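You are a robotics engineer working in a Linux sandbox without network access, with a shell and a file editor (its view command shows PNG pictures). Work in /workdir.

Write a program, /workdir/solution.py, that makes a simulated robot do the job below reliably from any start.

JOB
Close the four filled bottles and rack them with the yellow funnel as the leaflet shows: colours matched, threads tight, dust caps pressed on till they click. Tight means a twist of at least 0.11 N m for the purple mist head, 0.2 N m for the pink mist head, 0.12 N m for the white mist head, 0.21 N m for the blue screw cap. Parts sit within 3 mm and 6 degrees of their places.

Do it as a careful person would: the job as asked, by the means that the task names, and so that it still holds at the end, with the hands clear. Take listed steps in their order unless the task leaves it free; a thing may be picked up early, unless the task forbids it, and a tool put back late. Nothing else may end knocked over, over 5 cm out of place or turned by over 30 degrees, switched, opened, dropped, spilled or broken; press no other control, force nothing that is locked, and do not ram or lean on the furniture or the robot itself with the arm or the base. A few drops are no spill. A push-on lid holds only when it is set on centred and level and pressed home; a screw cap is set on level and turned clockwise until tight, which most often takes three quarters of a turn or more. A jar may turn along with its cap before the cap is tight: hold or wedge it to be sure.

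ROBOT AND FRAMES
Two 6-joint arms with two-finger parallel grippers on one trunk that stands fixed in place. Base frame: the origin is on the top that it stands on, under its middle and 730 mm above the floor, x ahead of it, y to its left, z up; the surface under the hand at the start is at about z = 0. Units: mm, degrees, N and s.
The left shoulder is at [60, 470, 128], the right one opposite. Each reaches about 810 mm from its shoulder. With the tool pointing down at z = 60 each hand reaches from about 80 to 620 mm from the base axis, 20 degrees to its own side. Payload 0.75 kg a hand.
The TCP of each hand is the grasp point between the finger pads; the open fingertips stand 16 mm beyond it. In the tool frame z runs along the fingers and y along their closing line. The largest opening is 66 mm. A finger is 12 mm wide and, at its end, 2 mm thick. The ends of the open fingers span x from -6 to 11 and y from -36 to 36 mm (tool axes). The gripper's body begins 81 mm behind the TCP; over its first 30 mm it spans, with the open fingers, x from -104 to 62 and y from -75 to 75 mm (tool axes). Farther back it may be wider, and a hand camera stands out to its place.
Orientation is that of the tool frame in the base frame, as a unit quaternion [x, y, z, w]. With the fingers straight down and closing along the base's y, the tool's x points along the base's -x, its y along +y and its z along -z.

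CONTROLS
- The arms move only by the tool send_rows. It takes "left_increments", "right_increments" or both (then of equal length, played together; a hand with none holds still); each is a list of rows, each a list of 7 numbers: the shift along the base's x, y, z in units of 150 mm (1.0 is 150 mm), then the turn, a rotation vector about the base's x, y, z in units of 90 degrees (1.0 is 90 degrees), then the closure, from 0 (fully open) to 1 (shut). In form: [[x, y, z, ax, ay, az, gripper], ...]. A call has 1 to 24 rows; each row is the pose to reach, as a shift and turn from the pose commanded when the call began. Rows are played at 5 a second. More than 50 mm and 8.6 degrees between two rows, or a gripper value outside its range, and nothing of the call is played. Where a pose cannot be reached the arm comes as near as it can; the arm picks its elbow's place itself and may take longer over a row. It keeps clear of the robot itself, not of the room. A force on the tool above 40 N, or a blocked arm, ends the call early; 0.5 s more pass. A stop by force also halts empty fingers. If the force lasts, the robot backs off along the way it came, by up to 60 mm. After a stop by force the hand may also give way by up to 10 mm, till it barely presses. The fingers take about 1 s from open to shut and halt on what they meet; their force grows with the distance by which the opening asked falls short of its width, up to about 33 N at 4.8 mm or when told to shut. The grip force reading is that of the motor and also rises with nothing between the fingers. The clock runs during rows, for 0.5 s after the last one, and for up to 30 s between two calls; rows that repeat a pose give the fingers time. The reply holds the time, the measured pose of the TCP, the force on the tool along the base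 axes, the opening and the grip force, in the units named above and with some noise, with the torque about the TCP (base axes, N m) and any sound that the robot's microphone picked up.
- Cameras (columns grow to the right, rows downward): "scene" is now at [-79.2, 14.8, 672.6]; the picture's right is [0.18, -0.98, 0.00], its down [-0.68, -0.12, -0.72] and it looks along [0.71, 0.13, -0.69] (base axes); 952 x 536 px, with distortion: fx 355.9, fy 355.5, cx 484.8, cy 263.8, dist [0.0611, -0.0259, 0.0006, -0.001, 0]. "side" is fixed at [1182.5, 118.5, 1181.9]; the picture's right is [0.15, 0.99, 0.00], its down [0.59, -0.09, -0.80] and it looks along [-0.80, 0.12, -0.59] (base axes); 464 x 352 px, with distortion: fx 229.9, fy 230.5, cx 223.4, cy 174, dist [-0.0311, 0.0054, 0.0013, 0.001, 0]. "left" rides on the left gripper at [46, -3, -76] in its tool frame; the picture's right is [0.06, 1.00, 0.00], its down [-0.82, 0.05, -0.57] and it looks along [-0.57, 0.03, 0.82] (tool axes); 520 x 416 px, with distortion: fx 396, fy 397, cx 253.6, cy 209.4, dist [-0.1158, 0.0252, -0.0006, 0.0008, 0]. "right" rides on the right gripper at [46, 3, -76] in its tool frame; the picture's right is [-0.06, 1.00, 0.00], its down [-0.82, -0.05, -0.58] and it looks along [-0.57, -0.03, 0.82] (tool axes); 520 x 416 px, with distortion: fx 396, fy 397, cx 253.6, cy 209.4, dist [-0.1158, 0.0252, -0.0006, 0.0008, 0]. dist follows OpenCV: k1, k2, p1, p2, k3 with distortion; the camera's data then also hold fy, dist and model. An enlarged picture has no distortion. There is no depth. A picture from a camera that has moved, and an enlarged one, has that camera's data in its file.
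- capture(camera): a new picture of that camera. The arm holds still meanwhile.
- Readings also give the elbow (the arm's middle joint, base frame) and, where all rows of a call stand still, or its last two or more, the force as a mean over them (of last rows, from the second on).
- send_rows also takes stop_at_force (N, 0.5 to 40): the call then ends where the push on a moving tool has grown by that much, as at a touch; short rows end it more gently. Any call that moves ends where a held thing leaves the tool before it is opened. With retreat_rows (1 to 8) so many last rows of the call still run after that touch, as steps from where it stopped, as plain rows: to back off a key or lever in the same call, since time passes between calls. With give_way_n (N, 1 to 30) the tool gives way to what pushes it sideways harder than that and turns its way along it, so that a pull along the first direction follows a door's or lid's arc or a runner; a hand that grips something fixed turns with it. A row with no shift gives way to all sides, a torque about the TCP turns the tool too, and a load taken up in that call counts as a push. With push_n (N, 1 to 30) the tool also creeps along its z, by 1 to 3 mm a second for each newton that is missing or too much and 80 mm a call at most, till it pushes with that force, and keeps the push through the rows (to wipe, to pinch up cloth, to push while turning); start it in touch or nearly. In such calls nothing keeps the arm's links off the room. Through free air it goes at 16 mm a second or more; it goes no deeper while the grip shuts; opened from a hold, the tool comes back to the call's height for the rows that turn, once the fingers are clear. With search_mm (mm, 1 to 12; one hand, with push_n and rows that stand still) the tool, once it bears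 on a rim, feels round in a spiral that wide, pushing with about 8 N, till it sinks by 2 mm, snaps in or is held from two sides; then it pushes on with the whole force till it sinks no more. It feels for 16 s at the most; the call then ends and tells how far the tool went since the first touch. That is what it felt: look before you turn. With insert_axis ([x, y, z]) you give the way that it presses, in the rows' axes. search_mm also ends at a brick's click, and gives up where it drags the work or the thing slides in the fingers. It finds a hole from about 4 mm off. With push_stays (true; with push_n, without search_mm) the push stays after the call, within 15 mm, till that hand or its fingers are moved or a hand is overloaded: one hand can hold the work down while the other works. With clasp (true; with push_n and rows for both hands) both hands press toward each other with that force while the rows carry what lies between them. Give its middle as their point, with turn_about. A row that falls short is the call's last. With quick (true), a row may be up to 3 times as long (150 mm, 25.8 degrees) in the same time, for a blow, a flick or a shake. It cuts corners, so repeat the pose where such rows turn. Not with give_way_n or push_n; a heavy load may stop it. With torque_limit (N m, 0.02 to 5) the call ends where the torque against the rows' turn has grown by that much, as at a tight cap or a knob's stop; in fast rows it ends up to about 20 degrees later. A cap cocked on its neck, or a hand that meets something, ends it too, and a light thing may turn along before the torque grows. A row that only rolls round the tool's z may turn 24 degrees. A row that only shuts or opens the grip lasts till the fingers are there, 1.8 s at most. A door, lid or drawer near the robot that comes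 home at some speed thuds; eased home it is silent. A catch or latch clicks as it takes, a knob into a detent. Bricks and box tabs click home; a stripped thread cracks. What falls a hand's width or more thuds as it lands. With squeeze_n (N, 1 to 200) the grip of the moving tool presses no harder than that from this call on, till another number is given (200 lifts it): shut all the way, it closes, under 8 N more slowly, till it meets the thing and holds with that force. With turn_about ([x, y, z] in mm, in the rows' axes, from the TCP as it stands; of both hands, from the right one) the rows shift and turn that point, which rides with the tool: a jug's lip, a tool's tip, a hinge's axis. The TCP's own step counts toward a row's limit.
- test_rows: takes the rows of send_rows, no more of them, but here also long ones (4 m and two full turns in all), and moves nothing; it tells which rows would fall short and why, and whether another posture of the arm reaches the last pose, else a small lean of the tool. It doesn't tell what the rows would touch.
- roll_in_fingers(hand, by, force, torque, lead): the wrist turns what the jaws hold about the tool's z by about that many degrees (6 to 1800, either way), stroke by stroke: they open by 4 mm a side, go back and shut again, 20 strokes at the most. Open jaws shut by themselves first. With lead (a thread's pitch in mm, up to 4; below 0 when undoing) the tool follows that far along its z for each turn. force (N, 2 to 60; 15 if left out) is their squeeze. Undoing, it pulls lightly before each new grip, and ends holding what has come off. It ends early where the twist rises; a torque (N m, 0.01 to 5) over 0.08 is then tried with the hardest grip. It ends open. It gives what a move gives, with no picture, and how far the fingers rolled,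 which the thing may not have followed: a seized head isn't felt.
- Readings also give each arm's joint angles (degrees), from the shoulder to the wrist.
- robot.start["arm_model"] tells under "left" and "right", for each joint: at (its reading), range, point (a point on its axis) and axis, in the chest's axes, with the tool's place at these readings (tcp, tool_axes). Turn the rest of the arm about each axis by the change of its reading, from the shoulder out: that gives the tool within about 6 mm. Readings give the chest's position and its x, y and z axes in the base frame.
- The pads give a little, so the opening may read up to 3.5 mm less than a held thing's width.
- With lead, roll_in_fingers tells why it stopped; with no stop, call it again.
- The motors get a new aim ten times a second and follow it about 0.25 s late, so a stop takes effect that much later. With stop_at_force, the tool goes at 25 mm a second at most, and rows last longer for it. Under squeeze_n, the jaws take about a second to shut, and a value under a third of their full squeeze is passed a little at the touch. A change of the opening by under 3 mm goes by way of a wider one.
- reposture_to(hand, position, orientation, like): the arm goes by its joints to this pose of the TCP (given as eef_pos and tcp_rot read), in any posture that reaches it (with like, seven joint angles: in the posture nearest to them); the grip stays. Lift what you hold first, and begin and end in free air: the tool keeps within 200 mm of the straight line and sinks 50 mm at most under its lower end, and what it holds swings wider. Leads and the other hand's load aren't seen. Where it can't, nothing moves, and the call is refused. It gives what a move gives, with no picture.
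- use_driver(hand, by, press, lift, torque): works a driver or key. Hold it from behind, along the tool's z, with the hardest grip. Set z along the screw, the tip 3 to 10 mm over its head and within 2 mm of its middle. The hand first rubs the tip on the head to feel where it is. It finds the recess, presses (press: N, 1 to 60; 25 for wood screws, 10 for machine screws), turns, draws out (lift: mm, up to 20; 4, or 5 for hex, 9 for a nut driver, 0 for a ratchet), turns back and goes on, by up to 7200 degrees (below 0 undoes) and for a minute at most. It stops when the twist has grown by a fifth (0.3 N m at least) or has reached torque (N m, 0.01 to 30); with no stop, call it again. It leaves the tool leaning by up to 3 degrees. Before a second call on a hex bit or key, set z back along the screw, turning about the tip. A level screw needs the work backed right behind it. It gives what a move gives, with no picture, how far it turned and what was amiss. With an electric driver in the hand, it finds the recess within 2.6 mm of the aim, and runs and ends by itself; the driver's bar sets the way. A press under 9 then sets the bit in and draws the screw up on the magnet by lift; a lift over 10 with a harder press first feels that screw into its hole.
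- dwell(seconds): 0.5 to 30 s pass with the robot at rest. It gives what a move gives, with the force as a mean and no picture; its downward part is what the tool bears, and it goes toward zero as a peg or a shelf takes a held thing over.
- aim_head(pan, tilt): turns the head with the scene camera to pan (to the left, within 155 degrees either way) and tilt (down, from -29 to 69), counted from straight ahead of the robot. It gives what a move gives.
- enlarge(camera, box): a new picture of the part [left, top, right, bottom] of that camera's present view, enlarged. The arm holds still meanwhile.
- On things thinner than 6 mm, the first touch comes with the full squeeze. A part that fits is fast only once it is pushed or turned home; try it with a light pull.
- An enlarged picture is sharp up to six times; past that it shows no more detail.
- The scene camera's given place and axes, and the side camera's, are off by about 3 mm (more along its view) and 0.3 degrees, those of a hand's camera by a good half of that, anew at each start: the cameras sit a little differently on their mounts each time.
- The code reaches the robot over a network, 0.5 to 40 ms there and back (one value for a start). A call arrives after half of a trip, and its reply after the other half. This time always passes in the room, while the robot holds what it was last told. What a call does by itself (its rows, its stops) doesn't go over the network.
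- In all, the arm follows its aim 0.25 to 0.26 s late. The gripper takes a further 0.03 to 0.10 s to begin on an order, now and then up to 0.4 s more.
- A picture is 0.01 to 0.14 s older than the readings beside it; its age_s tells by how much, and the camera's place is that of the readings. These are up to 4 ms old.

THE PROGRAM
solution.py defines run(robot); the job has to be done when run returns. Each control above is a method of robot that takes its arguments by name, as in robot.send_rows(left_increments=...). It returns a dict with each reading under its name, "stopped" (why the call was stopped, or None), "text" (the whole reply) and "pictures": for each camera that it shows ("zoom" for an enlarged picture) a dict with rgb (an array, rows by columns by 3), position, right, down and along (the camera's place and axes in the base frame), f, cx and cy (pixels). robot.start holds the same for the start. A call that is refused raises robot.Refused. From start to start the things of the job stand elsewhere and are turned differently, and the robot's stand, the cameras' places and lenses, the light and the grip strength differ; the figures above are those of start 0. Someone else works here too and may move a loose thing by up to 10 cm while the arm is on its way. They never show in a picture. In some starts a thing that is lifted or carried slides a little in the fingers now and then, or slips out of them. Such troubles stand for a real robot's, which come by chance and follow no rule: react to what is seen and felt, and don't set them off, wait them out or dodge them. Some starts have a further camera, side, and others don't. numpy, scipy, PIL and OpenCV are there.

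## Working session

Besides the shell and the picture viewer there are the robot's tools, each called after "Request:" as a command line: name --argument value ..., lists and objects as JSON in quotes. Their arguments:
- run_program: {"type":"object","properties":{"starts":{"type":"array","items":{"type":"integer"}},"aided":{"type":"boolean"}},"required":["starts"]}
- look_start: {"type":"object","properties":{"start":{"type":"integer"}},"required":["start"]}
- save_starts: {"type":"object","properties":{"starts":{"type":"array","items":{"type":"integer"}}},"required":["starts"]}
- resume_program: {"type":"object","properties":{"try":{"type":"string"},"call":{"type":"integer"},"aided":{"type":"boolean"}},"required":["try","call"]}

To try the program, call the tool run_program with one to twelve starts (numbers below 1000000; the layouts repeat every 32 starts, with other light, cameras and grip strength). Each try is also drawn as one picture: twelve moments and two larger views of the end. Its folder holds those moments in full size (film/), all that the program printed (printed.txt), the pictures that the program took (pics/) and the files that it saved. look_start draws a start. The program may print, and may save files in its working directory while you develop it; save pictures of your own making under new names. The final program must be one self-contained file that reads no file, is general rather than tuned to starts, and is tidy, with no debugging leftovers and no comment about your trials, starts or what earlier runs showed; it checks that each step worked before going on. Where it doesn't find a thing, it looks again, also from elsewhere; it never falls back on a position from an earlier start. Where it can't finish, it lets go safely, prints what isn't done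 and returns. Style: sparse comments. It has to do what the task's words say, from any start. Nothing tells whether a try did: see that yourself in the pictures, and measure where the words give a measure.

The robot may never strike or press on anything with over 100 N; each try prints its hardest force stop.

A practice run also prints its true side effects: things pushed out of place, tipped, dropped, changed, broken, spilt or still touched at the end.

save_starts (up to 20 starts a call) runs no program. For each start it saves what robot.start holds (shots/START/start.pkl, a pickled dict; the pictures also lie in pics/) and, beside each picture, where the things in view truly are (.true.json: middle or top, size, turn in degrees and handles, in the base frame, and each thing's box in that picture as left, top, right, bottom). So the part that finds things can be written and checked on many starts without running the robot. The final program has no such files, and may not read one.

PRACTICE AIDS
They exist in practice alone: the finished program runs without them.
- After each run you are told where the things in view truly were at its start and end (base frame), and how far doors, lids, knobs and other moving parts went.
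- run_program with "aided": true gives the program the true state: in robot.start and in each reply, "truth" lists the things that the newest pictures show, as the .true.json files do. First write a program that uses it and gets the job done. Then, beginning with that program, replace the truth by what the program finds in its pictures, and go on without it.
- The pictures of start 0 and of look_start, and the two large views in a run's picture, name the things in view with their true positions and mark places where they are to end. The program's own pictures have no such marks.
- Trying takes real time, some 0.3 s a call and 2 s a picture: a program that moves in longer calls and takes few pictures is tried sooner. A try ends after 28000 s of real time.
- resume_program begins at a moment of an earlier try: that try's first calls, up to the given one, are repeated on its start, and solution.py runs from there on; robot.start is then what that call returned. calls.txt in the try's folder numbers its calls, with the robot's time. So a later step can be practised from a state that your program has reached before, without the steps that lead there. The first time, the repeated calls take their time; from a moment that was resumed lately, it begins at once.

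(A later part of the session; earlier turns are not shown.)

```bash
cd /workdir && cat src/00_head.py src/10_arm.py src/30_bot.py
```

```text
"""Racks and closes four bottles in the leaflet's order. Units: mm, radians, N."""
import collections
import itertools

import cv2
import numpy as np
from scipy.linalg import eigh
from scipy.sparse.csgraph import dijkstra
from scipy.spatial import cKDTree
from scipy.spatial.transform import Rotation

UP = np.array([0.0, 0.0, 1.0])
DOWN = np.diag([-1.0, 1.0, -1.0])
rad = np.radians


class Trouble(Exception):
    """A step did not work."""


class Lost(Trouble):
    """A part is not where it should be."""


class Misfit(Trouble):
    """A part does not go onto its seat."""


def norm(v):
    return np.linalg.norm(v, axis=-1)


def unit(v):
    v = np.asarray(v, float)
    return v / (norm(v)[..., None] + 1e-12)


def vec(*v):
    return np.array(v, float)


def flip(R):
    return np.swapaxes(R, -1, -2)


def apply(R, v):
    return (R @ np.asarray(v, float)[..., None])[..., 0]


def turn(w):
    w = np.array(w, float)
    return Rotation.from_rotvec(w.reshape(-1, 3)).as_matrix().reshape(w.shape + (3,))


def turn_of(R):
    return Rotation.from_matrix(R.reshape(-1, 3, 3)).as_rotvec().reshape(R.shape[:-1])


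def about(axis, angle):
    angle = np.asarray(angle, float)
    i, j = (axis + 1) % 3, (axis + 2) % 3
    R = np.zeros(angle.shape + (3, 3))
    R[..., axis, axis] = 1
    R[..., i, i] = R[..., j, j] = np.cos(angle)
    R[..., j, i] = np.sin(angle)
    R[..., i, j] = -R[..., j, i]
    return R


def swing(a, b):
    """The least rotation that takes direction a to direction b."""
    w = np.cross(a, b)
    return turn(unit(w) * np.arctan2(norm(w), np.sum(a * b, -1))[..., None])


def angle_between(a, b):
    return np.degrees(np.arccos(np.clip(np.sum(unit(a) * unit(b), -1), -1, 1)))


# ---------------------------------------------------------------- arms

JOINTS = [0, 1, 3, 4, 5, 6]
# Expected size of each error: joint zeros, sag, camera place and turn, shoulder place and tilt, links.
ERROR_SIZE = np.r_[rad([2, 2, 2, 4, 3, 4]), rad([0.15, 0.3, 1, 1]), [1.5] * 3, rad([0.2] * 3),
                   8, 8, 1, rad([0.2, 0.2]), 0.5, 0.5]
STIFFNESS = vec(4, 5.8, 4.2, 2.5, 3, 0.25) / rad(1)


class Arm:
    """Kinematics of one arm, with the errors of its readings learnt from its camera."""

    def __init__(self, name, start):
        self.name = name
        model = start["arm_model"][name]
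        point, axis = np.array(model["point"])[JOINTS], np.array(model["axis"])[JOINTS]
        at = rad(model["at"])[JOINTS]
        self.shoulder = point[1] + start["chest position"]
        self.upper = np.linalg.norm(point[2] - point[1])
        self.fore = np.linalg.norm(point[4] - point[2])
        self.hand = np.linalg.norm(model["tcp"] - point[4])
        self.crank = np.arccos((point[2] - point[1])[2] / self.upper)
        self.crank *= np.sign(np.cross(UP, point[2] - point[1]) @ axis[1])
        self.crank -= at[1]
        self.limits = rad(model["range"])[JOINTS]
        self.errors = np.zeros(len(ERROR_SIZE))
        self.doubt = np.diag(ERROR_SIZE ** 2)
        self.sightings = []
        self.mounts = []
        self.closure = 0.0
        self.stickiness, self.heading = np.ones(6), np.zeros(6)
        self.read(start)
        self.sense_command()
        self.held = self.hold = self.grip = self.origin = None
        self.note_mount(start["pictures"][name])

    def read(self, reply):
        self.read_p = np.array(reply[self.name + "_eef_pos"], float)
        self.read_R = Rotation.from_quat(reply[self.name + "_tcp_rot"]).as_matrix()
        self.q = self.solve(self.read_p, self.read_R)[0]
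        self.gap = reply[self.name + "_finger_gap"]
        self.force = vec(*reply[self.name + "_wrist_force"])
        self.torque = vec(*reply[self.name + "_torque"])

    def sense_command(self):
        """Reckons what the motors are aiming at from how hard they work."""
        self.command = self.q - self.give(self.q)[1] - self.strain(self.q, self.force, self.torque)

    def note_mount(self, picture):
        axes = np.array([picture["right"], picture["down"], picture["along"]]).T
        self.mounts.append((self.read_R.T @ (picture["position"] - self.read_p), self.read_R.T @ axes))
        self.mount_p = np.mean([m[0] for m in self.mounts], 0)
        self.mount_R = Rotation.from_matrix([m[1] for m in self.mounts]).mean().as_matrix()

    def chain(self, q, longer=np.zeros(2)):
        """Tool place and axes, elbow, wrist and the six joint axes for ideal joints."""
        R0 = about(2, q[..., 0])
        upper = apply(R0 @ about(1, q[..., 1] + self.crank), UP) * (self.upper + longer[..., :1])
        R2 = R0 @ about(1, q[..., 1] + q[..., 2])
        elbow = self.shoulder + upper
        wrist = elbow + R2[..., 2] * (self.fore + longer[..., 1:])
        R3 = R2 @ about(2, q[..., 3])
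        R = R3 @ about(1, q[..., 4]) @ about(2, q[..., 5])
        axes = np.stack([R0[..., 2], R0[..., 1], R0[..., 1], R2[..., 2], R3[..., 1], R[..., 2]], -2)
        return wrist + R[..., 2] * self.hand, R, elbow, wrist, axes

    def solve(self, p, R):
        """Ideal joints for a tool pose, and how far (radians) they stay inside their limits."""
        w = p - R[..., 2] * self.hand - self.shoulder
        reach = (np.sum(w * w, -1) - self.upper ** 2 - self.fore ** 2) / (2 * self.upper * self.fore)
        bend = np.arccos(np.clip(reach, -1, 1))
        q0 = np.arctan2(w[..., 1], w[..., 0])
        q1 = (np.arctan2(norm(w[..., :2]), w[..., 2]) - self.crank
              - np.arctan2(self.fore * np.sin(bend), self.upper + self.fore * np.cos(bend)))
        q2 = bend + self.crank
        M = flip(about(2, q0) @ about(1, q1 + q2)) @ R
        q = np.stack([q0, q1, q2, np.arctan2(M[..., 1, 2], M[..., 0, 2]),
                      np.arccos(np.clip(M[..., 2, 2], -1, 1)), np.arctan2(M[..., 2, 1], -M[..., 2, 0])], -1)
        room = np.minimum(q - self.limits[:, 0], self.limits[:, 1] - q).min(-1)
        return q, np.minimum(np.minimum(room, q[..., 4] - rad(15)), bend - rad(14))

    def moments(self, q):
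        """Rough gravity torques on shoulder, elbow, forearm roll and wrist."""
        p, R, elbow, wrist, axes = self.chain(q)
        weights = [(8, (self.shoulder + elbow) / 2), (8.5, (elbow + wrist) / 2), (8.5, p + apply(R, [0, 0, -100]))]
        out = []
        for j, pivot, first in (1, self.shoulder, 0), (2, elbow, 1), (3, wrist, 2), (4, wrist, 2):
            out.append(sum(w * np.sum(np.cross(UP, c - pivot) * axes[..., j, :], -1) for w, c in weights[first:]))
        return np.stack(out, -1) / 1000

    def give(self, q):
        """How far each joint sticks behind its command, and how far it droops."""
        load = np.insert(self.moments(q), [0, 4], 0, -1)
        stick = vec(0.18, 0.5, 0.42, 0.13, 0.21, 0.2) + vec(0, 0.09, 0, 0.1, 0, 0) * np.abs(load)
        return rad(stick * self.stickiness), rad(vec(0, 0.155, 0.08, 0.45, 0.1, 0) * load)

    def strain(self, q, force, torque=np.zeros(3)):
        """How far the commands must lie beyond the joints for the tool to push like this."""
        p, _, elbow, wrist, axes = self.chain(q)
        pivots = np.stack(np.broadcast_arrays(self.shoulder, self.shoulder, elbow, wrist, wrist, wrist), -2)
        return np.sum(axes * (np.cross(p[..., None, :] - pivots, force) / 1000 + torque), -1) / STIFFNESS

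    def true(self, q, errors=None):
        """Where the tool really is when the joints read q."""
        e = self.errors if errors is None else errors
        sag = np.insert(e[..., 6:10] * (self.moments(q) - [4.5, 3.5, 0, 0]), [0, 4], 0, -1)
        p, R = self.chain(q + e[..., :6] + sag, e[..., 21:23])[:2]
        lean = turn(np.insert(e[..., 19:21], 2, 0, -1))
        return self.shoulder + e[..., 16:19] + apply(lean, p - self.shoulder), lean @ R

    def camera(self, q, errors=None):
        e = self.errors if errors is None else errors
        p, R = self.true(q, e)
        return p + apply(R, self.mount_p + e[..., 10:13]), R @ turn(e[..., 13:16]) @ self.mount_R

    def pose(self):
        return self.true(self.q)

    def joints_for(self, p, R):
        """Readings at which the tool really is at this pose, and the room left to the limits."""
        aim_p, aim_R = p, R
        for _ in range(4):
            q, room = self.solve(aim_p, aim_R)
            got_p, got_R = self.true(q)
            aim_p, aim_R = self.chain(q)[:2]
            aim_p, aim_R = aim_p + p - got_p, R @ flip(got_R) @ aim_R
        q, room = self.solve(aim_p, aim_R)
        return q, np.where(norm(self.true(q)[0] - p) < 1, room, -1)

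    def camera_slopes(self, q):
        steps = np.diag(ERROR_SIZE * 1e-2)[:, None]
        p, R = self.camera(q)
        dp, dR = self.camera(q, self.errors + steps)
        slopes = np.concatenate([dp - p, turn_of(dR @ flip(R))], -1) / (ERROR_SIZE * 1e-2)[:, None, None]
        return p, R, slopes.transpose(1, 2, 0)

    def camera_doubt(self):
        J = self.camera_slopes(self.q[None])[2][0]
        return J @ self.doubt @ J.T

    def learn(self, p, R, information):
        """Refits the errors with one more measured camera pose."""
        slop = np.diag([0.3 ** 2] * 3 + [rad(0.06) ** 2] * 3)
        weight = np.linalg.solve(np.eye(6) + information @ slop, information)
        self.sightings.append((self.q, p, R, weight))
        q, seen_p, seen_R, weights = (np.array(v) for v in zip(*self.sightings))
        prior = np.diag(ERROR_SIZE ** -2.0)
        for step in range(5):
            p, R, J = self.camera_slopes(q)
            miss = np.concatenate([seen_p - p, turn_of(seen_R @ flip(R))], -1)
            misfit = np.einsum("ni,nij,nj->n", miss, weights, miss)
            if step < 2:
                misfit[-1] = 0
            JW = flip(J) @ (weights / (1 + misfit / 20)[:, None, None])
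            self.doubt = np.linalg.inv((JW @ J).sum(0) + prior)
            self.errors = self.errors + self.doubt @ (apply(JW, miss).sum(0) - prior @ self.errors)


# ---------------------------------------------------------------- moving

LEVERS = vec(450, 450, 330, 200, 200, 70)


def line(p0, R0, p1, R1, step=8.0):
    w = turn_of(R1 @ R0.T)
    k = np.linspace(0, 1, int(max(norm(p1 - p0) / step, norm(w) / rad(step / 3))) + 2)[1:, None]
    return p0 + (p1 - p0) * k, turn(w * k) @ R0


def joint_line(a, b, step=15.0):
    return a + (b - a) * np.linspace(0, 1, int(norm((b - a) * LEVERS) / step) + 2)[1:, None]


class Mover:
    """The robot's controls in terms of true poses, and paths that keep clear of what is known."""

    def __init__(self, robot):
        self.robot = robot
        self.reply = robot.start
        self.left, self.right = self.arms = [Arm(name, robot.start) for name in ("left", "right")]
        self.rack, self.board, self.leaflet = make_rack(), make_board(), make_leaflet()
        self.fixtures = [self.rack, self.board]
        self.furniture = [post(0, 0, 55, 700)] + [post(*arm.shoulder[:2], r, h) for arm in self.arms
                                                  for r, h in ((110, 45), (62, 150))]
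        self.wanted = [Part(name, shape) for name, shape in WANTED]
        self.parts = {part.name: part for part in self.wanted + [Part(name, shape) for name, shape in BYSTANDERS]}
        self.done = set()
        self.scene, self.casts = None, {}
        self.heard = ""
        self.random = np.random.default_rng(0)

    def call(self, control, **arguments):
        try:
            reply = getattr(self.robot, control)(**arguments)
        except self.robot.Refused as refusal:
            raise Trouble("%s was refused: %s" % (control, refusal))
        self.reply = {**self.reply, **reply}
        for arm in self.arms:
            arm.read(self.reply)
            if arm.held:
                self.carry_along(arm)
        self.heard += reply["text"]
        return reply

    def carry_along(self, arm):
        p, R = arm.pose()
        arm.held.p, arm.held.axis = p + R @ arm.grip[0], R @ arm.grip[1]

    def other(self, arm):
        return self.left if arm is self.right else self.right

    def send(self, arm, commands, **options):
        """Plays joint commands as rows; gives the reason for a stop, if any."""
        for part in np.array_split(np.array(commands), -(-len(commands) // 24)):
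            p0, R0 = arm.chain(arm.command)[:2]
            p, R = arm.chain(part)[:2]
            w = turn_of(R @ R0.T)
            for k in range(1, len(w)):
                other_way = w[k] - 2 * np.pi * unit(w[k])
                if norm(other_way - w[k - 1]) < norm(w[k] - w[k - 1]):
                    w[k] = other_way
            rows = np.c_[(p - p0) / 150, w / (np.pi / 2), np.full(len(p), arm.closure)]
            stopped = self.call("send_rows", **{arm.name + "_increments": rows.tolist()}, **options)["stopped"]
            arm.command = part[-1]
            if stopped:
                arm.sense_command()
            if arm.held and (arm.gap < 4 or "left the tool" in str(stopped)):
                part, arm.held = arm.held, None
                raise Lost("the %s has slipped out of the fingers" % part.name)
            if stopped:
                return stopped
        return None

    def follow(self, arm, path, speed=200.0, rest=True, free=True, **options):
        """Moves along joint readings, leading each joint by its friction; at rest the lead is taken back."""
        path = np.vstack([arm.q, path])
        stick, droop = arm.give(path)
        lead, run = [np.clip((arm.command + droop[0] - arm.q) / stick[0], -0.99, 0.99)], np.zeros(6)
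        for change in np.diff(path, axis=0):
            run = np.where(run * change < 0, change, run + change)
            lead.append(np.where(np.abs(run) * LEVERS > 0.3, np.sign(run), lead[-1]))
        commands = path + lead * stick - droop
        commands[0] = arm.command
        p, R = arm.chain(commands)[:2]
        cost = np.maximum(norm(np.diff(p, axis=0)) / min(speed / 5, 45),
                          norm(turn_of(R[1:] @ flip(R[:-1]))) / rad(min(2 + speed / 25, 8)))
        along = np.r_[0, np.cumsum(cost + 1e-6)]
        count = int(np.ceil(along[-1]))
        marks = np.linspace(0, 1, count + 1)[1:] if count < 3 else np.arange(0.5, count + 1).clip(0, count) / count
        rows = list(np.array([np.interp(marks * along[-1], along, c) for c in commands.T]).T)
        if rest:
            rows += [rows[-1], rows[-1] - lead[-1] * stick[-1]]
        stopped = self.send(arm, rows, **options)
        if free and not stopped and (not rest or abs(arm.force[2]) < 5):
            moved = np.abs(lead[-1]) == 1
            short = (path[-1] - arm.q) * lead[-1]
            if rest and np.abs(path - path[0]).max() < rad(8):
                turned = moved & (lead[-1] * arm.heading < 0)
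                arm.stickiness = np.clip(arm.stickiness + turned * (0.15 * short / stick[-1]).clip(-0.1, 0.1), 0.6, 1.6)
            arm.command = arm.command - moved * short * lead[-1]
            arm.heading = np.where(moved, lead[-1], arm.heading)
        return stopped

    def straight(self, arm, p, R, speed=120.0, **options):
        path, room = arm.joints_for(*line(*arm.pose(), p, R))
        if room[-1] < 0 or np.abs(np.diff(np.vstack([arm.q, path]), axis=0)).max() > rad(25):
            raise Trouble("the %s hand cannot move straight there" % arm.name)
        return self.follow(arm, path, speed, **options)

    def glide(self, arm, p, R, speed=120.0, **options):
        """A straight move that should meet nothing."""
        stopped = self.straight(arm, p, R, speed, **options)
        if stopped:
            raise Trouble("the %s hand was stopped: %s" % (arm.name, stopped))

    def settle(self, arm, p, R, within=0.8, tries=4, beyond=np.zeros(3)):
        """Corrects the pose with the fewest joints, till the tool's point 'beyond' is within the tolerances."""
        weight = np.r_[np.min(within) / np.broadcast_to(within, 3), 50, 50, 50]
        for _ in range(tries):
            now_p, now_R = arm.pose()
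            miss = np.r_[p - now_p + (R - now_R) @ beyond, turn_of(R @ now_R.T)] * weight
            if norm(miss[:3]) < np.min(within) and norm(miss[3:]) < 1:
                break
            near_p, near_R = arm.true(arm.q + np.diag(1 / LEVERS))
            J = (np.c_[near_p - now_p + (near_R - now_R) @ beyond, turn_of(near_R @ now_R.T)] * weight).T
            used = vec(*itertools.product((0, 1), repeat=6))[1:]
            steps = apply(np.linalg.pinv(J * used[:, None], 1e-3), miss)
            cost = norm(steps @ J.T - miss) ** 2 + used @ vec(0.15, 0.3, 0.2, 0.1, 0.1, 0.02) + 0.01 * norm(steps) ** 2
            self.follow(arm, [arm.q + steps[cost.argmin()] / LEVERS])

    def bear(self, arm, push, q=None, rows=2):
        """Has the tool push with this force (none: relax) where it is, or at the readings q."""
        arm.sense_command()
        q = arm.q if q is None else q
        aim = q - arm.give(q)[1] + arm.strain(q, push)
        ramp = arm.command + (aim - arm.command) * np.linspace(0, 1, rows + 1)[1:, None]
        return self.send(arm, list(ramp) + [aim])

    def roll(self, arm, to, step=22.0, sink=0.0, **options):
        """Turns the last joint to an angle (degrees) while the tool sinks along its axis."""
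        p, R = arm.chain(arm.q)[:2]
        change = arm.solve(p + R[:, 2] * sink, R)[0] - arm.q
        change[5] = rad(to) - arm.command[5]
        k = np.linspace(0, 1, int(abs(change[5]) / rad(step)) + 2)[1:, None]
        return self.send(arm, arm.command + change * k, **options)

    def fingers(self, arm, gap, **options):
        arm.closure = float(np.clip(1 - gap / 66, 0, 1))
        self.send(arm, [arm.command], **options)

    def placed(self):
        return [part for part in self.parts.values() if part.p is not None]

    def obstacles(self, arm, skip=()):
        other = self.other(arm)
        known = self.fixtures + [self.leaflet] + self.furniture + self.placed()
        return [k for k in known if k not in skip and k is not arm.held] + [Balls(*arm_balls(other, other.q, other.gap))]

    def hand_room(self, arm, q, gap, obstacles):
        X, radii = arm_balls(arm, q, gap)
        return np.minimum(clearance(X, radii, obstacles), arm_room(X))

    def load_room(self, arm, q, obstacles):
        p, R = arm.true(q)
        skin = arm.held.shape.skin @ frame(arm.grip[1]).T + arm.grip[0]
        return clearance(p[..., None, :] + skin @ flip(R), 0, obstacles)

    def route(self, arm, goal):
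        """A clear way through joint space, on which a held bottle stays upright."""
        obstacles = self.obstacles(arm)
        gap = max(arm.gap, 66 * (1 - arm.closure))
        ends = np.array([arm.q, goal])
        end_p, end_R = arm.true(ends)

        def room(q):
            free = self.hand_room(arm, q, gap, obstacles)
            if arm.held is None:
                return free
            tilt, allowed = (angle_between(apply(R, arm.grip[1]), UP) for R in (arm.true(q)[1], end_R))
            spills = (not arm.held.shape.opaque) & (tilt > max(15, allowed.max() + 2))
            return np.where(spills, -9, np.minimum(free, self.load_room(arm, q, obstacles)))

        end_room = room(ends)
        for want, count in (20, 120), (12, 400), (6, 800):
            nodes = self.waypoints(arm, ends, count)
            nodes = np.vstack([ends, nodes[room(nodes) > want][:20 + count // 6]])
            spans = (nodes - nodes[:, None]) * LEVERS
            cost = norm(spans) + 80
            clear = np.eye(len(nodes), dtype=bool)
            for _ in range(count // 3):
                length, after = dijkstra(cost, indices=1, return_predecessors=True)
                if length[0] > 1e5:
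                    break
                way = [0]
                while way[-1] != 1:
                    way.append(after[way[-1]])
                for a, b in zip(way, way[1:]):
                    if not clear[a, b]:
                        q = joint_line(nodes[a], nodes[b], want + 4)
                        needed = end_room - 1 + 0.12 * norm(arm.true(q)[0][:, None] - end_p)
                        spare = room(q) - np.minimum(needed.min(1), want)
                        clear[a, b] = spare.min() >= 0
                        if not clear[a, b]:
                            to_bad = ((q[spare.argmin()] - nodes) * LEVERS)[:, None]
                            k = (np.sum(to_bad * spans, -1) / (norm(spans) ** 2 + 1e-9)).clip(0, 1)
                            cost[(norm(to_bad - spans * k[..., None]) < min(1 - 2 * spare.min(), 50)) & ~clear] = 1e6
                            break
                else:
                    return nodes[way]
        raise Trouble("no clear way for the %s hand" % arm.name)

    def waypoints(self, arm, ends, count):
        """Joints for poses above both ends, and for random ones between them."""
        k = np.r_[np.arange(24)[:, None] % 2, self.random.uniform(-0.2, 1.2, (count, 1)).clip(0, 1)]
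        p, R = arm.true(ends[0] + (ends[1] - ends[0]) * k)
        spread = self.random.uniform(0.1, 1, k.shape) * (np.arange(len(k)) >= 24)[:, None]
        p = p + self.random.normal((0, 0, 90), (90, 90, 60), p.shape) * spread
        lifts = np.tile(np.repeat([35, 70, 105, 140, 190, 250], 2), 2)[:, None]
        p[:24] += lifts * (UP + unit((arm.shoulder - p[:24]) * (1, 1, 0)) * np.repeat([0, 0.4], 12)[:, None])
        if arm.held is not None and not arm.held.shape.opaque:
            R[24:] = swing(apply(R[24:], arm.grip[1]), UP) @ R[24:]
        q, room = arm.joints_for(p, turn(self.random.normal(0, (0.15, 0.15, 0.5), p.shape) * spread) @ R)
        return q[room > 0]

    def travel(self, arm, goal, rest=True):
        way = self.route(arm, goal)
        for k in range(1, len(way)):
            stopped = self.follow(arm, joint_line(arm.q, way[k]), 220, rest and k == len(way) - 1)
            if stopped:
                raise Trouble("the %s hand was stopped on its way: %s" % (arm.name, stopped))

    def parking(self, arm):
        return arm.shoulder + vec(220, np.sign(arm.shoulder[1]) * 30, 200)

    def fold(self, arm):
        """Parks by the joints, which also works from a posture with the elbow stretched."""
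        p = self.parking(arm)
        like = np.insert(np.degrees(arm.solve(p, DOWN)[0]), 2, 0)
        self.call("reposture_to", hand=arm.name, position=p.tolist(), orientation=[0, 1, 0, 0], like=like.tolist())
        arm.sense_command()

    def park(self, arm):
        p = self.parking(arm)
        if norm(arm.pose()[0] - p) > 40:
            self.travel(arm, arm.joints_for(p, DOWN)[0], rest=False)
```

```bash
cd /workdir && cat src/25_parts.py src/40_look.py dev/tr.py dev/dry.py dev/xa.py dev/rec.py
```

```text
# ---------------------------------------------------------------- the parts and the room they take

def frame(axis):
    return swing(UP, axis + vec(1e-9, 0, 0))


PLAIN, OWN, LIQUID = range(3)


class Shape:
    """A solid of revolution, described by cylinders that enclose it (radius, from, to), its walls
    (from, to, both radii, paint) and its rims (height, radius, rounding, which end, paint).
    A throat (height, radius) is an inner rim that shows through the open top."""

    def __init__(self, stack, walls=(), rims=(), opaque=False, tilts=(0,), middle=None, throat=None):
        self.stack, self.opaque, self.tilts = stack, opaque, tilts
        self.radius, _, self.height = np.max(stack, 0)
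        self.middle = middle or self.height / 2
        around = about(2, np.arange(12) * np.pi / 6)[:, :, 0]
        self.skin = np.concatenate([around * r + UP * z for r, z0, z1 in stack
                                    for z in np.linspace(z0, z1, int((z1 - z0) / 18) + 2)])
        step = 1.5 + self.radius / 10
        marks, slopes, discs = [], [], []
        for z0, z1, r0, r1, paint in walls:
            count = int(np.hypot(z1 - z0, r1 - r0) / step) + 1
            slopes.append(unit(vec(z1 - z0, r0 - r1)))
            discs += list(np.linspace((r0, z0), (r1, z1), 3))
            marks += [(r0 + (r1 - r0) * k, z0 + (z1 - z0) * k, 0, side, *slopes[-1], 0, paint)
                      for side in (-1, 1) for k in (np.arange(count) + 0.5) / count]
        for z, r, rounding, end, paint in rims:
            slope = slopes[np.argmin([abs(wall[int(end > 0)] - z) for wall in walls])]
            marks += [(r - rounding, z - end * rounding, rounding, a, *slope, end, paint)
                      for a in np.linspace(0, 2 * np.pi, int(6.3 * r / step), False)]
        outer = len(marks)
        if throat:
            marks += [(*throat[::-1], 0, a, 1, 0, 1, PLAIN) for a in np.linspace(0, 2 * np.pi, 24, False)]
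        self.marks, self.discs, self.inner = vec(*marks), vec(*discs).T, np.arange(len(marks)) >= outer

    def contour(self, p, axis, eye, which=slice(None)):
        """Points of the edges seen from the eye, their outward directions, their weights and their paints."""
        r, z, rounding, angle, out, up, end, paint = self.marks[which].T
        height = np.sum((eye - p) * axis, -1)[..., None]
        toward = eye - p - axis * height + 1e-6
        far, rim = norm(toward)[..., None], end != 0
        grazing = (r - up * (height - z) / out) / far
        angle = np.where(rim, angle, angle * np.arccos(grazing.clip(-1, 1)))
        cos, sin = np.cos(angle), np.sin(angle)
        radial = np.stack([cos, sin, 0 * cos], -1)
        X = radial * r[:, None] + UP * z[:, None]
        sight = np.stack([far, 0 * far, height], -1) - X
        normal = radial * out[:, None] + UP * up[:, None]
        along = np.where(rim[:, None], radial[..., [1, 0, 2]] * (-1, 1, 0), UP * out[:, None] - radial * up[:, None])
        across = np.cross(along, unit(sight))
        wall_seen, end_seen = np.sum(normal * sight, -1) > 0, end * sight[..., 2] > 0
        crease = rim & wall_seen & end_seen
        shown = np.where(rounding > 5, wall_seen != end_seen, wall_seen | end_seen & (self.opaque | (z > self.height - 1)))
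        weight = norm(across) * np.where(rim, shown, np.abs(grazing) < 1)
        outward = normal * ~(crease & (not self.opaque))[..., None] + UP * end[:, None]
        across = unit(across) * np.sign(np.sum(across * outward, -1))[..., None]
        X = X + np.where(crease[..., None], unit(outward), across) * rounding[:, None]
        paint = np.broadcast_to(paint, weight.shape)
        if self.opaque:
            t = (self.discs[1] - z[:, None]) / (sight[..., 2:] + 1e-9)
            x, y = ((X + across * 0.8)[..., k, None] + sight[..., k, None] * t for k in (0, 1))
            covered = x * x + y * y < self.discs[0] ** 2
            behind = covered & (t > 0) & (np.abs(self.discs[1] - z[:, None]) > 2)
            weight = weight * np.where(self.inner[which], behind[..., -1], ~behind.any(-1))
            paint = paint * ~(crease | covered.any(-1))
        axes = np.stack([unit(toward), np.cross(axis, unit(toward)), axis + 0 * toward], -2)
        return p[..., None, :] + X @ axes, across @ axes, weight, paint.astype(int)


def bottle(radius, band, shoulder, rounding, collar, neck, height, hem=OWN):
    wide = radius + 0.2
    walls = [(2, band[0], radius, radius, LIQUID), (*band, wide, wide, OWN),
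             (band[1], shoulder, radius, radius, PLAIN), (collar + 2, height, neck, neck, PLAIN)]
    rims = [(0, radius, radius / 7, -1, LIQUID), (band[0], wide, 0, -1, hem), (band[1], wide, 0, 1, hem),
            (shoulder + rounding, radius, rounding, 1, PLAIN), (height, neck, 0, 1, PLAIN)]
    return Shape([(radius, 0, collar - 3), (neck + 1, collar - 3, height)], walls, rims, False, (0, 35, 90), height / 3)


def cap(radius, foot, height, stack=(), tilts=(0, 25, 90)):
    return Shape([*stack, (radius, foot, height)], [(foot, height, radius, radius, OWN)],
                 [(foot, radius, 0, -1, OWN), (height, radius, 0.7, 1, OWN)], True, tilts, (foot + height) / 2)


def mist_head(foot, stem, tilts):
    walls = [(foot + z0, foot + z1, r, r, OWN) for z0, z1, r in ((0, 13.9, 10.5), (14, 19.8, 8.4), (20, 32.7, 6))]
    rims = [(foot, 10.5, 0, -1, OWN)] + [(z, r, 0.8, 1, OWN) for _, z, r, _, _ in walls]
    return Shape([(stem, 0, foot), (10.5, foot, foot + 14), (8.4, foot + 14, foot + 33)], walls, rims, True, tilts, foot + 14)


SLIM = bottle(16, (45.3, 62.7), 69, 8, 78.5, 8.8, 92)
STOUT = bottle(19.1, (45.8, 63.3), 70, 9, 80.5, 8.8, 94)
REFILL = bottle(26.8, (38, 84), 104, 21, 126, 10.8, 140, PLAIN)
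FUNNEL = Shape([(5.9, 0, 26), (15, 26, 40), (26, 40, 60)],
               [(0, 24, 5.1, 5.9, OWN), (24, 55.3, 5.9, 25.6, OWN), (55.3, 60, 25.6, 25.6, OWN)],
               [(55.3, 25.6, 0, -1, OWN), (60, 25.6, 0, 1, OWN)], True, (0, 68, 180), 50, (24, 4.2))
HEAD = mist_head(72, 1.5, (85,))
DUST_CAP = cap(9.5, 0, 22)
SCREW_CAP = cap(12.8, 0, 15)
SPARE_SPRAYER = mist_head(81, 19, (0,))
SUPPLY_BOTTLE = cap(13, 143, 163, [(32, 0, 143)], (0,))
PLAIN_SHAPES = FUNNEL, HEAD, DUST_CAP, SCREW_CAP
COLOURS = "purple", "pink", "white"
WANTED = [("refill bottle", REFILL), ("purple-banded bottle", SLIM), ("pink-banded bottle", SLIM),
          ("white-banded bottle", STOUT), ("yellow funnel", FUNNEL), ("blue screw cap", SCREW_CAP),
          *[(colour + " mist head", HEAD) for colour in COLOURS], *[(colour + " dust cap", DUST_CAP) for colour in COLOURS]]
BYSTANDERS = [("green-capped supply", SUPPLY_BOTTLE),
              *[(colour + " spare sprayer", SPARE_SPRAYER) for colour in COLOURS + ("green", "blue")]]


class Part:
    """A loose thing; p is the middle of its foot, and its axis points to its top."""

    def __init__(self, name, shape, p=None, axis=UP):
        self.name, self.shape, self.p, self.axis = name, shape, p, axis
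        self.colour = name.split()[0].split("-")[0].replace("refill", "label")
        self.merit, self.ends_known = 0.0, False
        self.turned, self.fast = 0.0, False

    def moved(self, p, axis):
        return Part(self.name, self.shape, p, axis)

    def at(self, height):
        return self.p + self.axis * height

    def middle(self):
        return self.at(self.shape.middle)

    def distance(self, X):
        X = X - self.p
        along = X @ self.axis
        out = np.sqrt(np.maximum(np.sum(X * X, -1) - along ** 2, 0))
        gaps = [(out - r, np.maximum(z0 - along, along - z1)) for r, z0, z1 in self.shape.stack]
        return np.min([np.hypot(np.maximum(a, 0), np.maximum(b, 0)) + np.minimum(np.maximum(a, b), 0)
                       for a, b in gaps], 0)

    def hides(self, X, eye, margin=0.0):
        R = frame(self.axis)
        x, y, z = np.moveaxis((X - self.p) @ R, -1, 0)
        dx, dy, dz = np.moveaxis((eye - X) @ R + 1e-9, -1, 0)
        nearest = -(x * dx + y * dy) / (dx * dx + dy * dy)
        hidden = np.zeros(x.shape, bool)
        for r, z0, z1 in self.shape.stack:
            a, b = ((z0 - margin - z) / dz).clip(0, 1), ((z1 + margin - z) / dz).clip(0, 1)
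            t = np.clip(nearest, np.minimum(a, b), np.maximum(a, b))
            hidden |= (a != b) & (np.hypot(x + dx * t, y + dy * t) < r + margin)
        return hidden

    def bounds(self):
        ends = np.array([self.p, self.at(self.shape.height)])
        return ends.min(0) - self.shape.radius, ends.max(0) + self.shape.radius


def post(x, y, radius, height):
    return Part("post", Shape([(radius, 0, height)]), vec(x, y, 0))


# Cross-sections of a finger along the tool's z: from x, to x, thickness.
FINGER = vec((16, -6, 6, 2.5), (0, -11, 10, 7), (-20, -18, 14, 14), (-45, -27, 20, 24), (-62, -27, 20, 27),
             (-80, -18, 18, 30))
# Balls that cover the gripper's body and cameras: x, y, z, radius.
PALM = vec(*[(x, y, -89, 13) for x in (-13, 10) for y in np.linspace(-63, 63, 9)], (-83, 0, -114, 30),
           (-48, 0, -125, 22), (48, 0, -82, 16), (0, 0, -125, 36), (0, 0, -160, 36), (0, 0, -200, 38))
TIP_POINTS = 36


def finger_points(gap):
    out = []
    for z in 16, 8, -1, -10, -20, -32, -45, -62, -78:
        x0, x1, thick = (np.interp(-z, -FINGER[:, 0], FINGER[:, k]) for k in (1, 2, 3))
        out += [(x, side * (gap / 2 + y), z) for x in (x0, (x0 + x1) / 2, x1) for y in (0, thick) for side in (-1, 1)]
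    return vec(*out)


def arm_balls(arm, q, gap):
    """Centres and radii of balls that cover an arm, fingers first."""
    own = np.vstack([finger_points(gap), PALM[:, :3]])
    p, R = arm.true(q)
    wrist = p - R[..., 2] * arm.hand
    elbow = arm.chain(q + arm.errors[:6])[2]
    k = np.linspace(0.14, 1, 7)[:, None]
    links = [wrist[..., None, :] + (elbow - wrist)[..., None, :] * k,
             elbow[..., None, :] + (arm.shoulder - elbow)[..., None, :] * k[:4]]
    radii = np.r_[np.zeros(len(own) - len(PALM)), PALM[:, 3], 34, 32, 32, 32, 36, 42, 46, [42] * 4]
    return np.concatenate([p[..., None, :] + own @ flip(R)] + links, -2), radii


def arm_room(X):
    """How clear the balls of an arm are of its own forearm and of the table's ends."""
    camera = (norm(X[..., -17, None, :] - X[..., -11:-7, :]).min(-1) - 52) * 3
    return np.minimum(camera, 640 - np.abs(X[..., 1]).max(-1))


class Balls:
    def __init__(self, centres, radii):
        self.centres, self.radii = centres, radii
        self.tree = cKDTree(centres)

    def bounds(self):
        return self.centres.min(0) - 45, self.centres.max(0) + 45

    def distance(self, X):
        gaps, nearest = self.tree.query(X, 6, distance_upper_bound=140)
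        return (gaps - np.r_[self.radii, 0][nearest]).min(-1)


def clearance(X, radii, obstacles, most=30.0, table=True):
    """Least distance, up to 'most', from each set of balls to the obstacles and the table."""
    flat = X.reshape(-1, 3)
    radii = np.broadcast_to(radii, X.shape[:-1]).reshape(-1)
    gap = np.minimum(flat[:, 2] - radii, most) if table else np.full(len(flat), most)
    x, y, z = np.ascontiguousarray(flat.T)
    reach = radii + most
    for obstacle in obstacles:
        lo, hi = obstacle.bounds()
        near = np.flatnonzero((z - reach < hi[2]) & (y - reach < hi[1]) & (y + reach > lo[1]))
        near = near[(x[near] - reach[near] < hi[0]) & (x[near] + reach[near] > lo[0])]
        if len(near):
            gap[near] = np.minimum(gap[near], obstacle.distance(flat[near]) - radii[near])
    return gap.reshape(X.shape[:-1]).min(-1)


# ---------------------------------------------------------------- looking

BALL = unit(list(itertools.product((-1, -0.5, 0.5, 1), repeat=3)))


def block_fingers(view, arm):
    p, R = arm.pose()
    corners = vec((8, -1.5, 18), (-8, -1.5, 18), (8, 5, 18), (14, -1.5, -25), (-16, -1.5, -25), (14, 22, -25),
                  (16, -1.5, -55), (-25, -1.5, -55), (16, 30, -55)) + (0, arm.gap / 2, 0)
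    along = np.linspace(0, 1, 6)[:, None, None, None]
    for side in -1, 1:
        view.block(p + ((corners[:, None] * along + corners * (1 - along)) * (1, side, 1)) @ R.T)


def block_arm(view, arm):
    centres, radii = arm_balls(arm, arm.q, arm.gap)
    fingers = centres[radii == 0]
    groups = [fingers[side::2, None] + BALL * 3 for side in (0, 1)]
    groups += [centres[k] + BALL * (radii[k] * 1.15 + 5) for k in np.flatnonzero(radii)]
    for points in groups:
        if ((points - view.p) @ view.R[:, 2]).min() > 20:
            view.block(points)


class Looker(Mover):
    def hidden(self, X, eye, skip=()):
        """Which points lie behind something known."""
        hidden = np.zeros(X.shape[:-1], bool)
        for fixture in self.fixtures + [self.leaflet]:
            hidden |= fixture.hides(X, eye, -1.5)
        for part in self.placed():
            if part not in skip:
                hidden |= part.hides(X, eye, 1.5)
        return hidden

    def balance(self, view, camera):
        """Gives the view its tones: brightness, redness and blueness, measured against the mat."""
        X = vec(*[self.board.point(x, y, 8) for x in range(-65, 66, 10) for y in range(-210, 211, 15)])
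        u = view.pixel(X)
        u = u[view.sees(u) & ~self.hidden(X, view.p)]
        tones = np.log(view.soft + 6) @ np.array([[1 / 3, 1, 0], [1 / 3, -1, -1], [1 / 3, 0, 1]], "f4")
        if len(u) > 150 or camera not in self.casts:
            self.casts[camera] = np.nanmedian(sample(tones, u), 0)
        view.tones = tones - self.casts[camera]

    def look(self, arm):
        """A picture by a hand's camera, placed by the landmarks that it shows."""
        picture = self.call("capture", camera=arm.name)["pictures"][arm.name]
        arm.note_mount(picture)
        view = View(picture)
        view.p, view.R = view.expected = arm.camera(arm.q)
        block_fingers(view, arm)
        block_arm(view, self.other(arm))
        edges = np.concatenate([f.edges for f in self.fixtures])
        edges = edges[~self.hidden(edges[:, 0], view.p)]
        doubt = arm.camera_doubt() * 2 + np.diag([1.0] * 3 + [rad(0.25) ** 2] * 3)
        unsure = np.sqrt(np.diag(doubt)[3:].max()) * view.f[0] > 8
        fits = []
        for R in likely_turns(view, edges) if unsure else [view.R]:
            view.p, view.R = view.expected[0], R
            fits.append(locate_camera(view, edges, doubt, (12, 9, 6, 4, 3, 2)) + (view.p, view.R))
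        information, fitting, seen, share, p, R = max(fits, key=lambda fit: fit[1] * (fit[3] + 0.3))
        view.fit = fitting, seen, share, False  # DEV
        if (fitting > 30 and share > 0.15) if unsure else fitting > max(15, seen / 2):
            view.fit = fitting, seen, share, True  # DEV
            arm.learn(p, R, information)
        view.p, view.R = arm.camera(arm.q)
        self.balance(view, arm.name)
        return view

    def zoom(self, arm, view, centre, width):
        """An enlarged picture of about this width (mm) round a point of a view that was just taken."""
        half = np.clip(view.scale(centre) * width / 2, view.size[0] / 12, view.size[0] / 2 - 1)
        half = half * view.size / view.size[0]
        middle = np.clip(view.pixel(centre), half, view.size - half)
        box = [int(v) for v in np.r_[middle - half, middle + half]]
        camera = arm.name if arm else "scene"
        zoomed = View(self.call("enlarge", camera=camera, box=box)["pictures"]["zoom"])
        zoomed.p, zoomed.R = view.p, view.R
        for other in self.arms:
            (block_fingers if other is arm else block_arm)(zoomed, other)
        self.balance(zoomed, camera)
        return zoomed

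    def vantage(self, arm, target, distance, way=UP):
        """Brings a hand's camera to where it sees the target from about this direction."""
        ways = unit(unit(way) + self.random.normal(0, 0.25, (16, 1, 3)) * np.linspace(0, 1.5, 16)[:, None, None])
        R = frame(ways) @ about(2, rad(np.arange(0, 360, 15))) @ DOWN @ frame(unit(arm.mount_R @ (0, -0.2, 1))).T
        eyes = target + ways * distance
        q, room = arm.joints_for(eyes - R @ arm.mount_p, R)
        cost = norm((q - arm.q) * LEVERS) + 20 * angle_between(ways, way) + 4 * angle_between(R[..., 2], -UP)
        hidden = vec(*[any(f.hides(target + UP * 9, eye) for f in self.fixtures) for eye in eyes[:, 0]])
        usable = room > rad(3)
        q, cost = q[usable], (cost + 2000 * hidden[:, None])[usable]
        clear = self.hand_room(arm, q, 66, self.obstacles(arm)) > 25
        if not clear.any():
            raise Trouble("the %s hand cannot look there" % arm.name)
        self.travel(arm, q[clear][cost[clear].argmin()])

    def overview(self, centre, width):
        return self.zoom(None, self.scene, centre, width)

    def scene_view(self):
        view = View(self.call("capture", camera="scene")["pictures"]["scene"])
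        if self.scene:
            view.p, view.R = self.scene.p, self.scene.R
        return view

    def find_fixtures(self):
        self.call("aim_head", pan=-15, tilt=55)
        self.call("dwell", seconds=0.5)
        scene = self.scene = self.scene_view()
        shares = [self.find_fixture(scene, fixture, range(100, 600, 8)) for fixture in self.fixtures]
        view = self.overview((self.rack.p + self.board.p) / 2 + (20, 0, 20), 800)
        fit_fixtures(view, self.fixtures, (10, 6, 3, 2, 2), 1)
        scene.p, scene.R = view.p, view.R
        scene.grey = cv2.morphologyEx(scene.grey, cv2.MORPH_CLOSE, np.ones((5, 5)))
        if min(*shares, self.find_fixture(scene, self.leaflet, range(300, 700, 8))) < 0.3:
            raise Trouble("the rack, the stand or the leaflet is not in view")

    def find_fixture(self, view, fixture, xs):
        fits = []
        for pose in search_fixture(view, fixture, xs, range(-450, 450, 8)):
            fixture.place(pose)
            fits.append((fit_fixtures(view, [fixture], (7, 7, 5, 3, 2), 0.01)[0], fixture.pose))
        share, pose = max(fits, key=lambda fit: fit[0])
        fixture.place(pose)
        return share

# ======== dev tracer
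import os, traceback
class Abort(Exception): pass
def r1(v,n=1): return '['+' '.join(('%.*f'%(n,x)).replace('-0.0','0.0') for x in np.ravel(v))+']'
class Tr(Job):
    LIMIT=3600; SKIP=()
    def __init__(s,robot):
        s.f=open('out.txt','w'); s.T0=time.time(); s.nv=0; s.off=np.zeros(3); s.tag=''; s.depth=0; os.makedirs('v',exist_ok=True)
        super().__init__(robot)
    def say(s,*a): print('%d|%.0f'%(len(s.robot.log),s.reply['t']),*a,file=s.f,flush=True)
    def call(s,control,**kw):
        if time.time()-s.T0>s.LIMIT: raise Abort('wall limit')
        r=super().call(control,**kw)
        known=('t:','left','right','chest','head pan')
        extra=' / '.join(l for l in r['text'].split('\n') if l.strip() and not l.startswith(known))
        if control=='send_rows' and (r['stopped'] or 'sound' in extra.lower() or 'hear' in extra.lower()): 'torque grew' in extra or s.say('  !!',extra[:110])
        return r
    def err(s,P):
        t=s.robot.truth.get(P.name)
        if t is None or P.p is None: return '(no truth)'
        return 'e%s t%.0f/%.0f'%(r1(P.at(P.shape.height/2)-vec(*t['centre'])-s.off,0),angle_between(P.axis,UP),t.get('tilt',0))
    def dump(s,v,cam):
        s.nv+=1; v.id=s.nv
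        d=dict(png=cv2.imencode('.png',v.rgb)[1],p=v.p,R=v.R,f=v.f,c=v.c,dist=v.dist,blocked=np.packbits(v.blocked>0),camera=cam,tag=s.tag,call=len(s.robot.log),casts=dict(s.casts),
          fit=getattr(v,'fit',None),off=s.off,truth=dict(s.robot.truth),poses=[f.pose for f in (s.rack,s.board,s.leaflet)],done=[P.name for P in s.done],
          parts={n:(P.p,P.axis,P.merit) for n,P in s.parts.items()},
          arms=[dict(q=a.q,gap=a.gap,errors=a.errors,mount_p=a.mount_p,mount_R=a.mount_R,grip=a.grip,hold=a.hold and tuple(a.hold),held=a.held and a.held.name) for a in s.arms])
        pickle.dump(d,open('v/%03d.pkl'%s.nv,'wb'))
    def look(s,arm):
        v=super().look(arm); s.dump(v,arm.name)
        if not v.fit[3] and v.fit[1]>20: s.say('  v%d weak landmark fit %d/%d %.2f'%(v.id,*v.fit[:3]))
        return v
    def zoom(s,arm,view,c,w):
        v=super().zoom(arm,view,c,w); s.dump(v,arm.name if arm else 'scene'); return v
    def find_fixtures(s):
        super().find_fixtures(); t=s.robot.truth
        yb=round((s.rack.p[1]+90)/50)*50-90; s.off=s.rack.p-(210,yb,0); s.say('fixtures',r1(s.rack.pose,2),r1(s.board.pose,2),r1(s.leaflet.pose,2))
    def survey(s):
        s.tag='survey'; super().survey()
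        s.say('survey w%.0f'%(time.time()-s.T0),' | '.join('%s%s %s'%(P.name[:3],P.name.split()[-1][0].upper(),'MISSING' if P.p is None else '%.2f %s'%(P.merit,s.err(P) if P in s.wanted else '')) for P in s.parts.values()))
    def find(s,P,views=()):
        s.tag='find '+P.name; s.say(' find',P.name,'merit %.2f'%P.merit,'v%d'%s.nv); super().find(P,views); s.say(' found',P.name,'%.2f'%P.merit,s.err(P),'v%d'%s.nv)
    def glance(s):
        b={P:P.p for P in s.placed()}; r=s.rack.pose; tag=s.tag; s.tag='glance'; super().glance(); s.tag=tag
        if norm(s.rack.pose-r)>0: s.say('  glance v%d rack moved'%s.nv,r1((s.rack.pose-r)*(1,1,57.3)))
        for P,p in b.items():
            if P not in s.done and P.p is not None and not s.seated(P) and not any(P is a.held for a in s.arms) and (P.p is None or norm(P.p-p)>1): s.say('  glance v%d'%s.nv,P.name,'moved',None if P.p is None else r1(P.p-p),s.err(P))
    def pick(s,P,pl):
        s.tag='pick '+P.name; s.say('PICK',P.name,r1(P.p,0),r1(P.axis),pl.arm.name,'tilt %.0f low %.1f skew %d cost %.0f'%(np.degrees(pl.tilt),pl.hold.low,pl.hold.skew,pl.cost),'w%.0f'%(time.time()-s.T0)); super().pick(P,pl)
    def relocate(s,P,v):
        fit=super().relocate(P,v); s.say('  fit v%d %.2f*%.2f moved %s'%(s.nv,fit.paint,fit.edges,r1(fit.part.middle()-P.middle())),s.err(fit.part)); return fit
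    def fingers(s,arm,gap,**kw):
        super().fingers(arm,gap,**kw)
        if gap==0: s.say('  shut gap %.1f F%s'%(arm.gap,r1(arm.force,0)))
    def check_grip(s,arm,v):
        P=arm.held; g=arm.grip; slid=super().check_grip(arm,v); fit,fits=s.dbg
        s.say('  grip v%d %.2f*%.2f%s gap %.1f dmid %s daxis %.1f'%(v.id,fit.paint,fit.edges,'' if fit is fits[0] else ' ALT(%.2f)'%quality(fits[0]),arm.gap,r1(arm.grip[0]-g[0]+(arm.grip[1]-g[1])*P.shape.middle),angle_between(g[1],arm.grip[1])),s.err(P)); return slid
    def aim(s,arm,seat_of,R):
        s.tag='aim '+arm.held.name; h=seat_of().host; b=h and h.p; out=super().aim(arm,seat_of,R)
        if h: s.say('  host moved',r1(h.p-b),s.err(h))
        return out
    def lower(s,arm,p,R,hs):
        m=arm.pose()[0]-p; left=super().lower(arm,p,R,hs); s.say('  lower from',r1(m),'to',r1(arm.pose()[0]-p),'F',r1(arm.force,0)); return left
    def bear(s,arm,push,q=None,rows=2):
        r=super().bear(arm,push,q,rows)
        if s.tag.startswith('press'): s.say('  bear',r1(push,0),'z %.1f F'%arm.pose()[0][2],r1(arm.force,0))
        return r
    def press_home(s,arm):
        s.tag='press'; s.say('  press z %.1f'%arm.pose()[0][2]); r=super().press_home(arm); s.tag=''; return r
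    def tru(s,*parts):
        T=s.robot.truth
        return ' '.join('%s t%d y%d'%(r1(vec(*T[P.name]['centre'])+s.off-s.home(P)-UP*P.shape.height/2,0),T[P.name]['tilt'],T[P.name]['yaw']) for P in parts if P.name in T)
    def hook_on(s,arm,seat,p,R,way):
        P=arm.held; H=seat.host; o=[]; stem=seat.rise-NECK; mouth=p+R@(arm.grip[0]+arm.grip[1]*stem)+UP*NECK; side=np.cross(UP,unit((mouth-arm.shoulder)*(1,1,0)))*way; orig=s.follow
        def st(*a,**k):
            r=orig(*a,**k); c=P.at(stem)-mouth
            o.append('(%.1f %.1f %.1f F%.0f b%d)'%(c@side,c@np.cross(UP,side),c[2],arm.force[2],s.robot.truth.get(H.name,{}).get('tilt',-1))); return r
        s.follow=st
        try: r=super().hook_on(arm,seat,p,R,way)
        finally: del s.follow
        s.say('  HOOK',P.name[:3],way,'OK' if r else 'NO',len(o),' '.join(o[-4 if r else -3:]),s.tru(P)); return r
    def stroke(s,arm,P,lean):
        r=super().stroke(arm,P,lean); s.say('  stroke %.0f %s'%(P.turned,'TIGHT' if r else ''),s.tru(s.seat(P).host,P)); return r
    def install(s,P):
        super().install(P); s.say('DONE',P.name,s.tru(P))
    def inspect(s):
        s.tag='inspect'; super().inspect(); s.say('INSPECTED',len(s.done))
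    def roll(s,arm,to,*a,**kw):
        r=super().roll(arm,to,*a,**kw)
        if kw: p,R=arm.pose(); s.say('   roll %.0f z %.1f lean %.1f Tz %.2f F%s'%(np.degrees(arm.q[5]),p[2],angle_between(R[:,2],-UP),arm.torque[2],r1(arm.force,0)),'STOP' if r else '')
        return r
    def screw(s,arm,P):
        s.tag='screw '+P.name; s.say(' SCREW',P.name,'w%.0f'%(time.time()-s.T0))
        return super().screw(arm,P)
    def confirm(s,P,v):
        return super().confirm(P,v)
    def withdraw(s,arm,P):
        s.tag='confirm '+P.name; return super().withdraw(arm,P)
    def tell_ends(s,P):
        s.tag='ends '+P.name; a=P.axis; super().tell_ends(P); s.say(' ends',P.name,'v%d'%s.nv,'FLIP' if a@P.axis<0 else 'keep',r1(P.axis),r1(s.dbg,2),s.err(P))
    def set_aside(s,P,pl,seat):
        s.say('ASIDE',P.name,'to',r1(seat.p,0),r1(seat.axis)); return super().set_aside(P,pl,seat)
    def recover(s,P,t):
        s.say('RECOVER',str(t)[:150]); s.tag='recover'; super().recover(P,t)
def trace(robot,cls=Tr):
    robot=Rec(robot).fill(); B=cls(robot)
    try: B.work(); B.leave(); B.say('FINISHED w%.0f'%(time.time()-B.T0))
    except BaseException as e:
        B.say('EXC',repr(e),*['%s:%d'%(f.name,f.lineno) for f in traceback.extract_tb(e.__traceback__)][-7:])
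    B.f.close(); robot.save()
from vv import *
class Dry(Job):
    def send(s,arm,commands,**o):
        c=np.array(commands); P,R=arm.chain(np.vstack([arm.command,c]))[:2]
        step=norm(np.diff(P,axis=0)).max(); ang=np.degrees(norm(turn_of(R[1:]@flip(R[:-1])))).max()
        arm.command=c[-1]; arm.q=c[-1]+arm.give(c[-1])[1]
        if arm.held: s.carry_along(arm)
        print('  send',len(c),'step %.1f ang %.1f'%(step,ang),np.round(arm.pose()[0],1),arm.held and np.round(arm.held.at(arm.held.shape.stack[-1][1]*0+72*(arm.held.shape is HEAD)),1))
def get(run,i):
    B,v=load(run,i,Dry); a=v.arm; a.force=a.torque=np.zeros(3); a.sense_command(); B.carry_along(a); return B,v,a
if __name__=='__main__':
    import re
    L=open(rd('026:134')+'/out.txt').read()
    for n in 'white mist head','blue screw cap':
        i=[int(x) for x in re.findall(r'grip v(\d+)',L.split('PICK '+n)[1])][2]
        B,v,a=get('026:134',i); seat=B.seat(a.held); p,R=B.place_pose(a,seat,a.pose()[1]); print(n,a.name,seat.p)
        for w in 1,-1: print(B.hook_on(a,seat,p,R,w))
    B,v,a=get('026:134',53); seat=B.seat(a.held); p,R=B.place_pose(a,seat,a.pose()[1])
    B.lower=lambda *k: 30; print(B.drop_in(a,24,p,R))
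class X(Tr):
    LIMIT=4500
def run(robot): trace(robot,X)
import pickle, time
def strip(r): return {k:(v if k!='pictures' else {c:{a:b for a,b in p.items() if a!='rgb'} for c,p in v.items()}) for k,v in r.items()}
class Rec:
    """dev only: logs every call so that a run can be replayed offline"""
    def __init__(s,robot): s.robot=robot; s.start=robot.start; s.log=[]; s.Refused=robot.Refused; s.truth={}; s.note(robot.start)
    def fill(s):
        s.start=dict(s.start); s.start['pictures']=dict(s.start.get('pictures') or {})
        if 'left_eef_pos' not in s.start or 'left' not in s.start['pictures']: s.start={**s.start,**s.dwell(seconds=0.5),'pictures':s.start['pictures']}
        for c in 'left','right':
            if c not in s.start['pictures']: s.start['pictures'][c]=s.capture(camera=c)['pictures'][c]
        return s
    def note(s,r):
        for t in r.get('truth',[]): s.truth[t['name']]=t
    def __getattr__(s,name):
        def f(**kw):
            r=getattr(s.robot,name)(**kw); s.log.append((name,kw,strip(r))); s.note(r); return r
        return f
    def save(s,extra=None): pickle.dump((strip(s.start),s.log,extra),open('log.pkl','wb'))
np.set_printoptions(suppress=True,linewidth=200,precision=2)
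```

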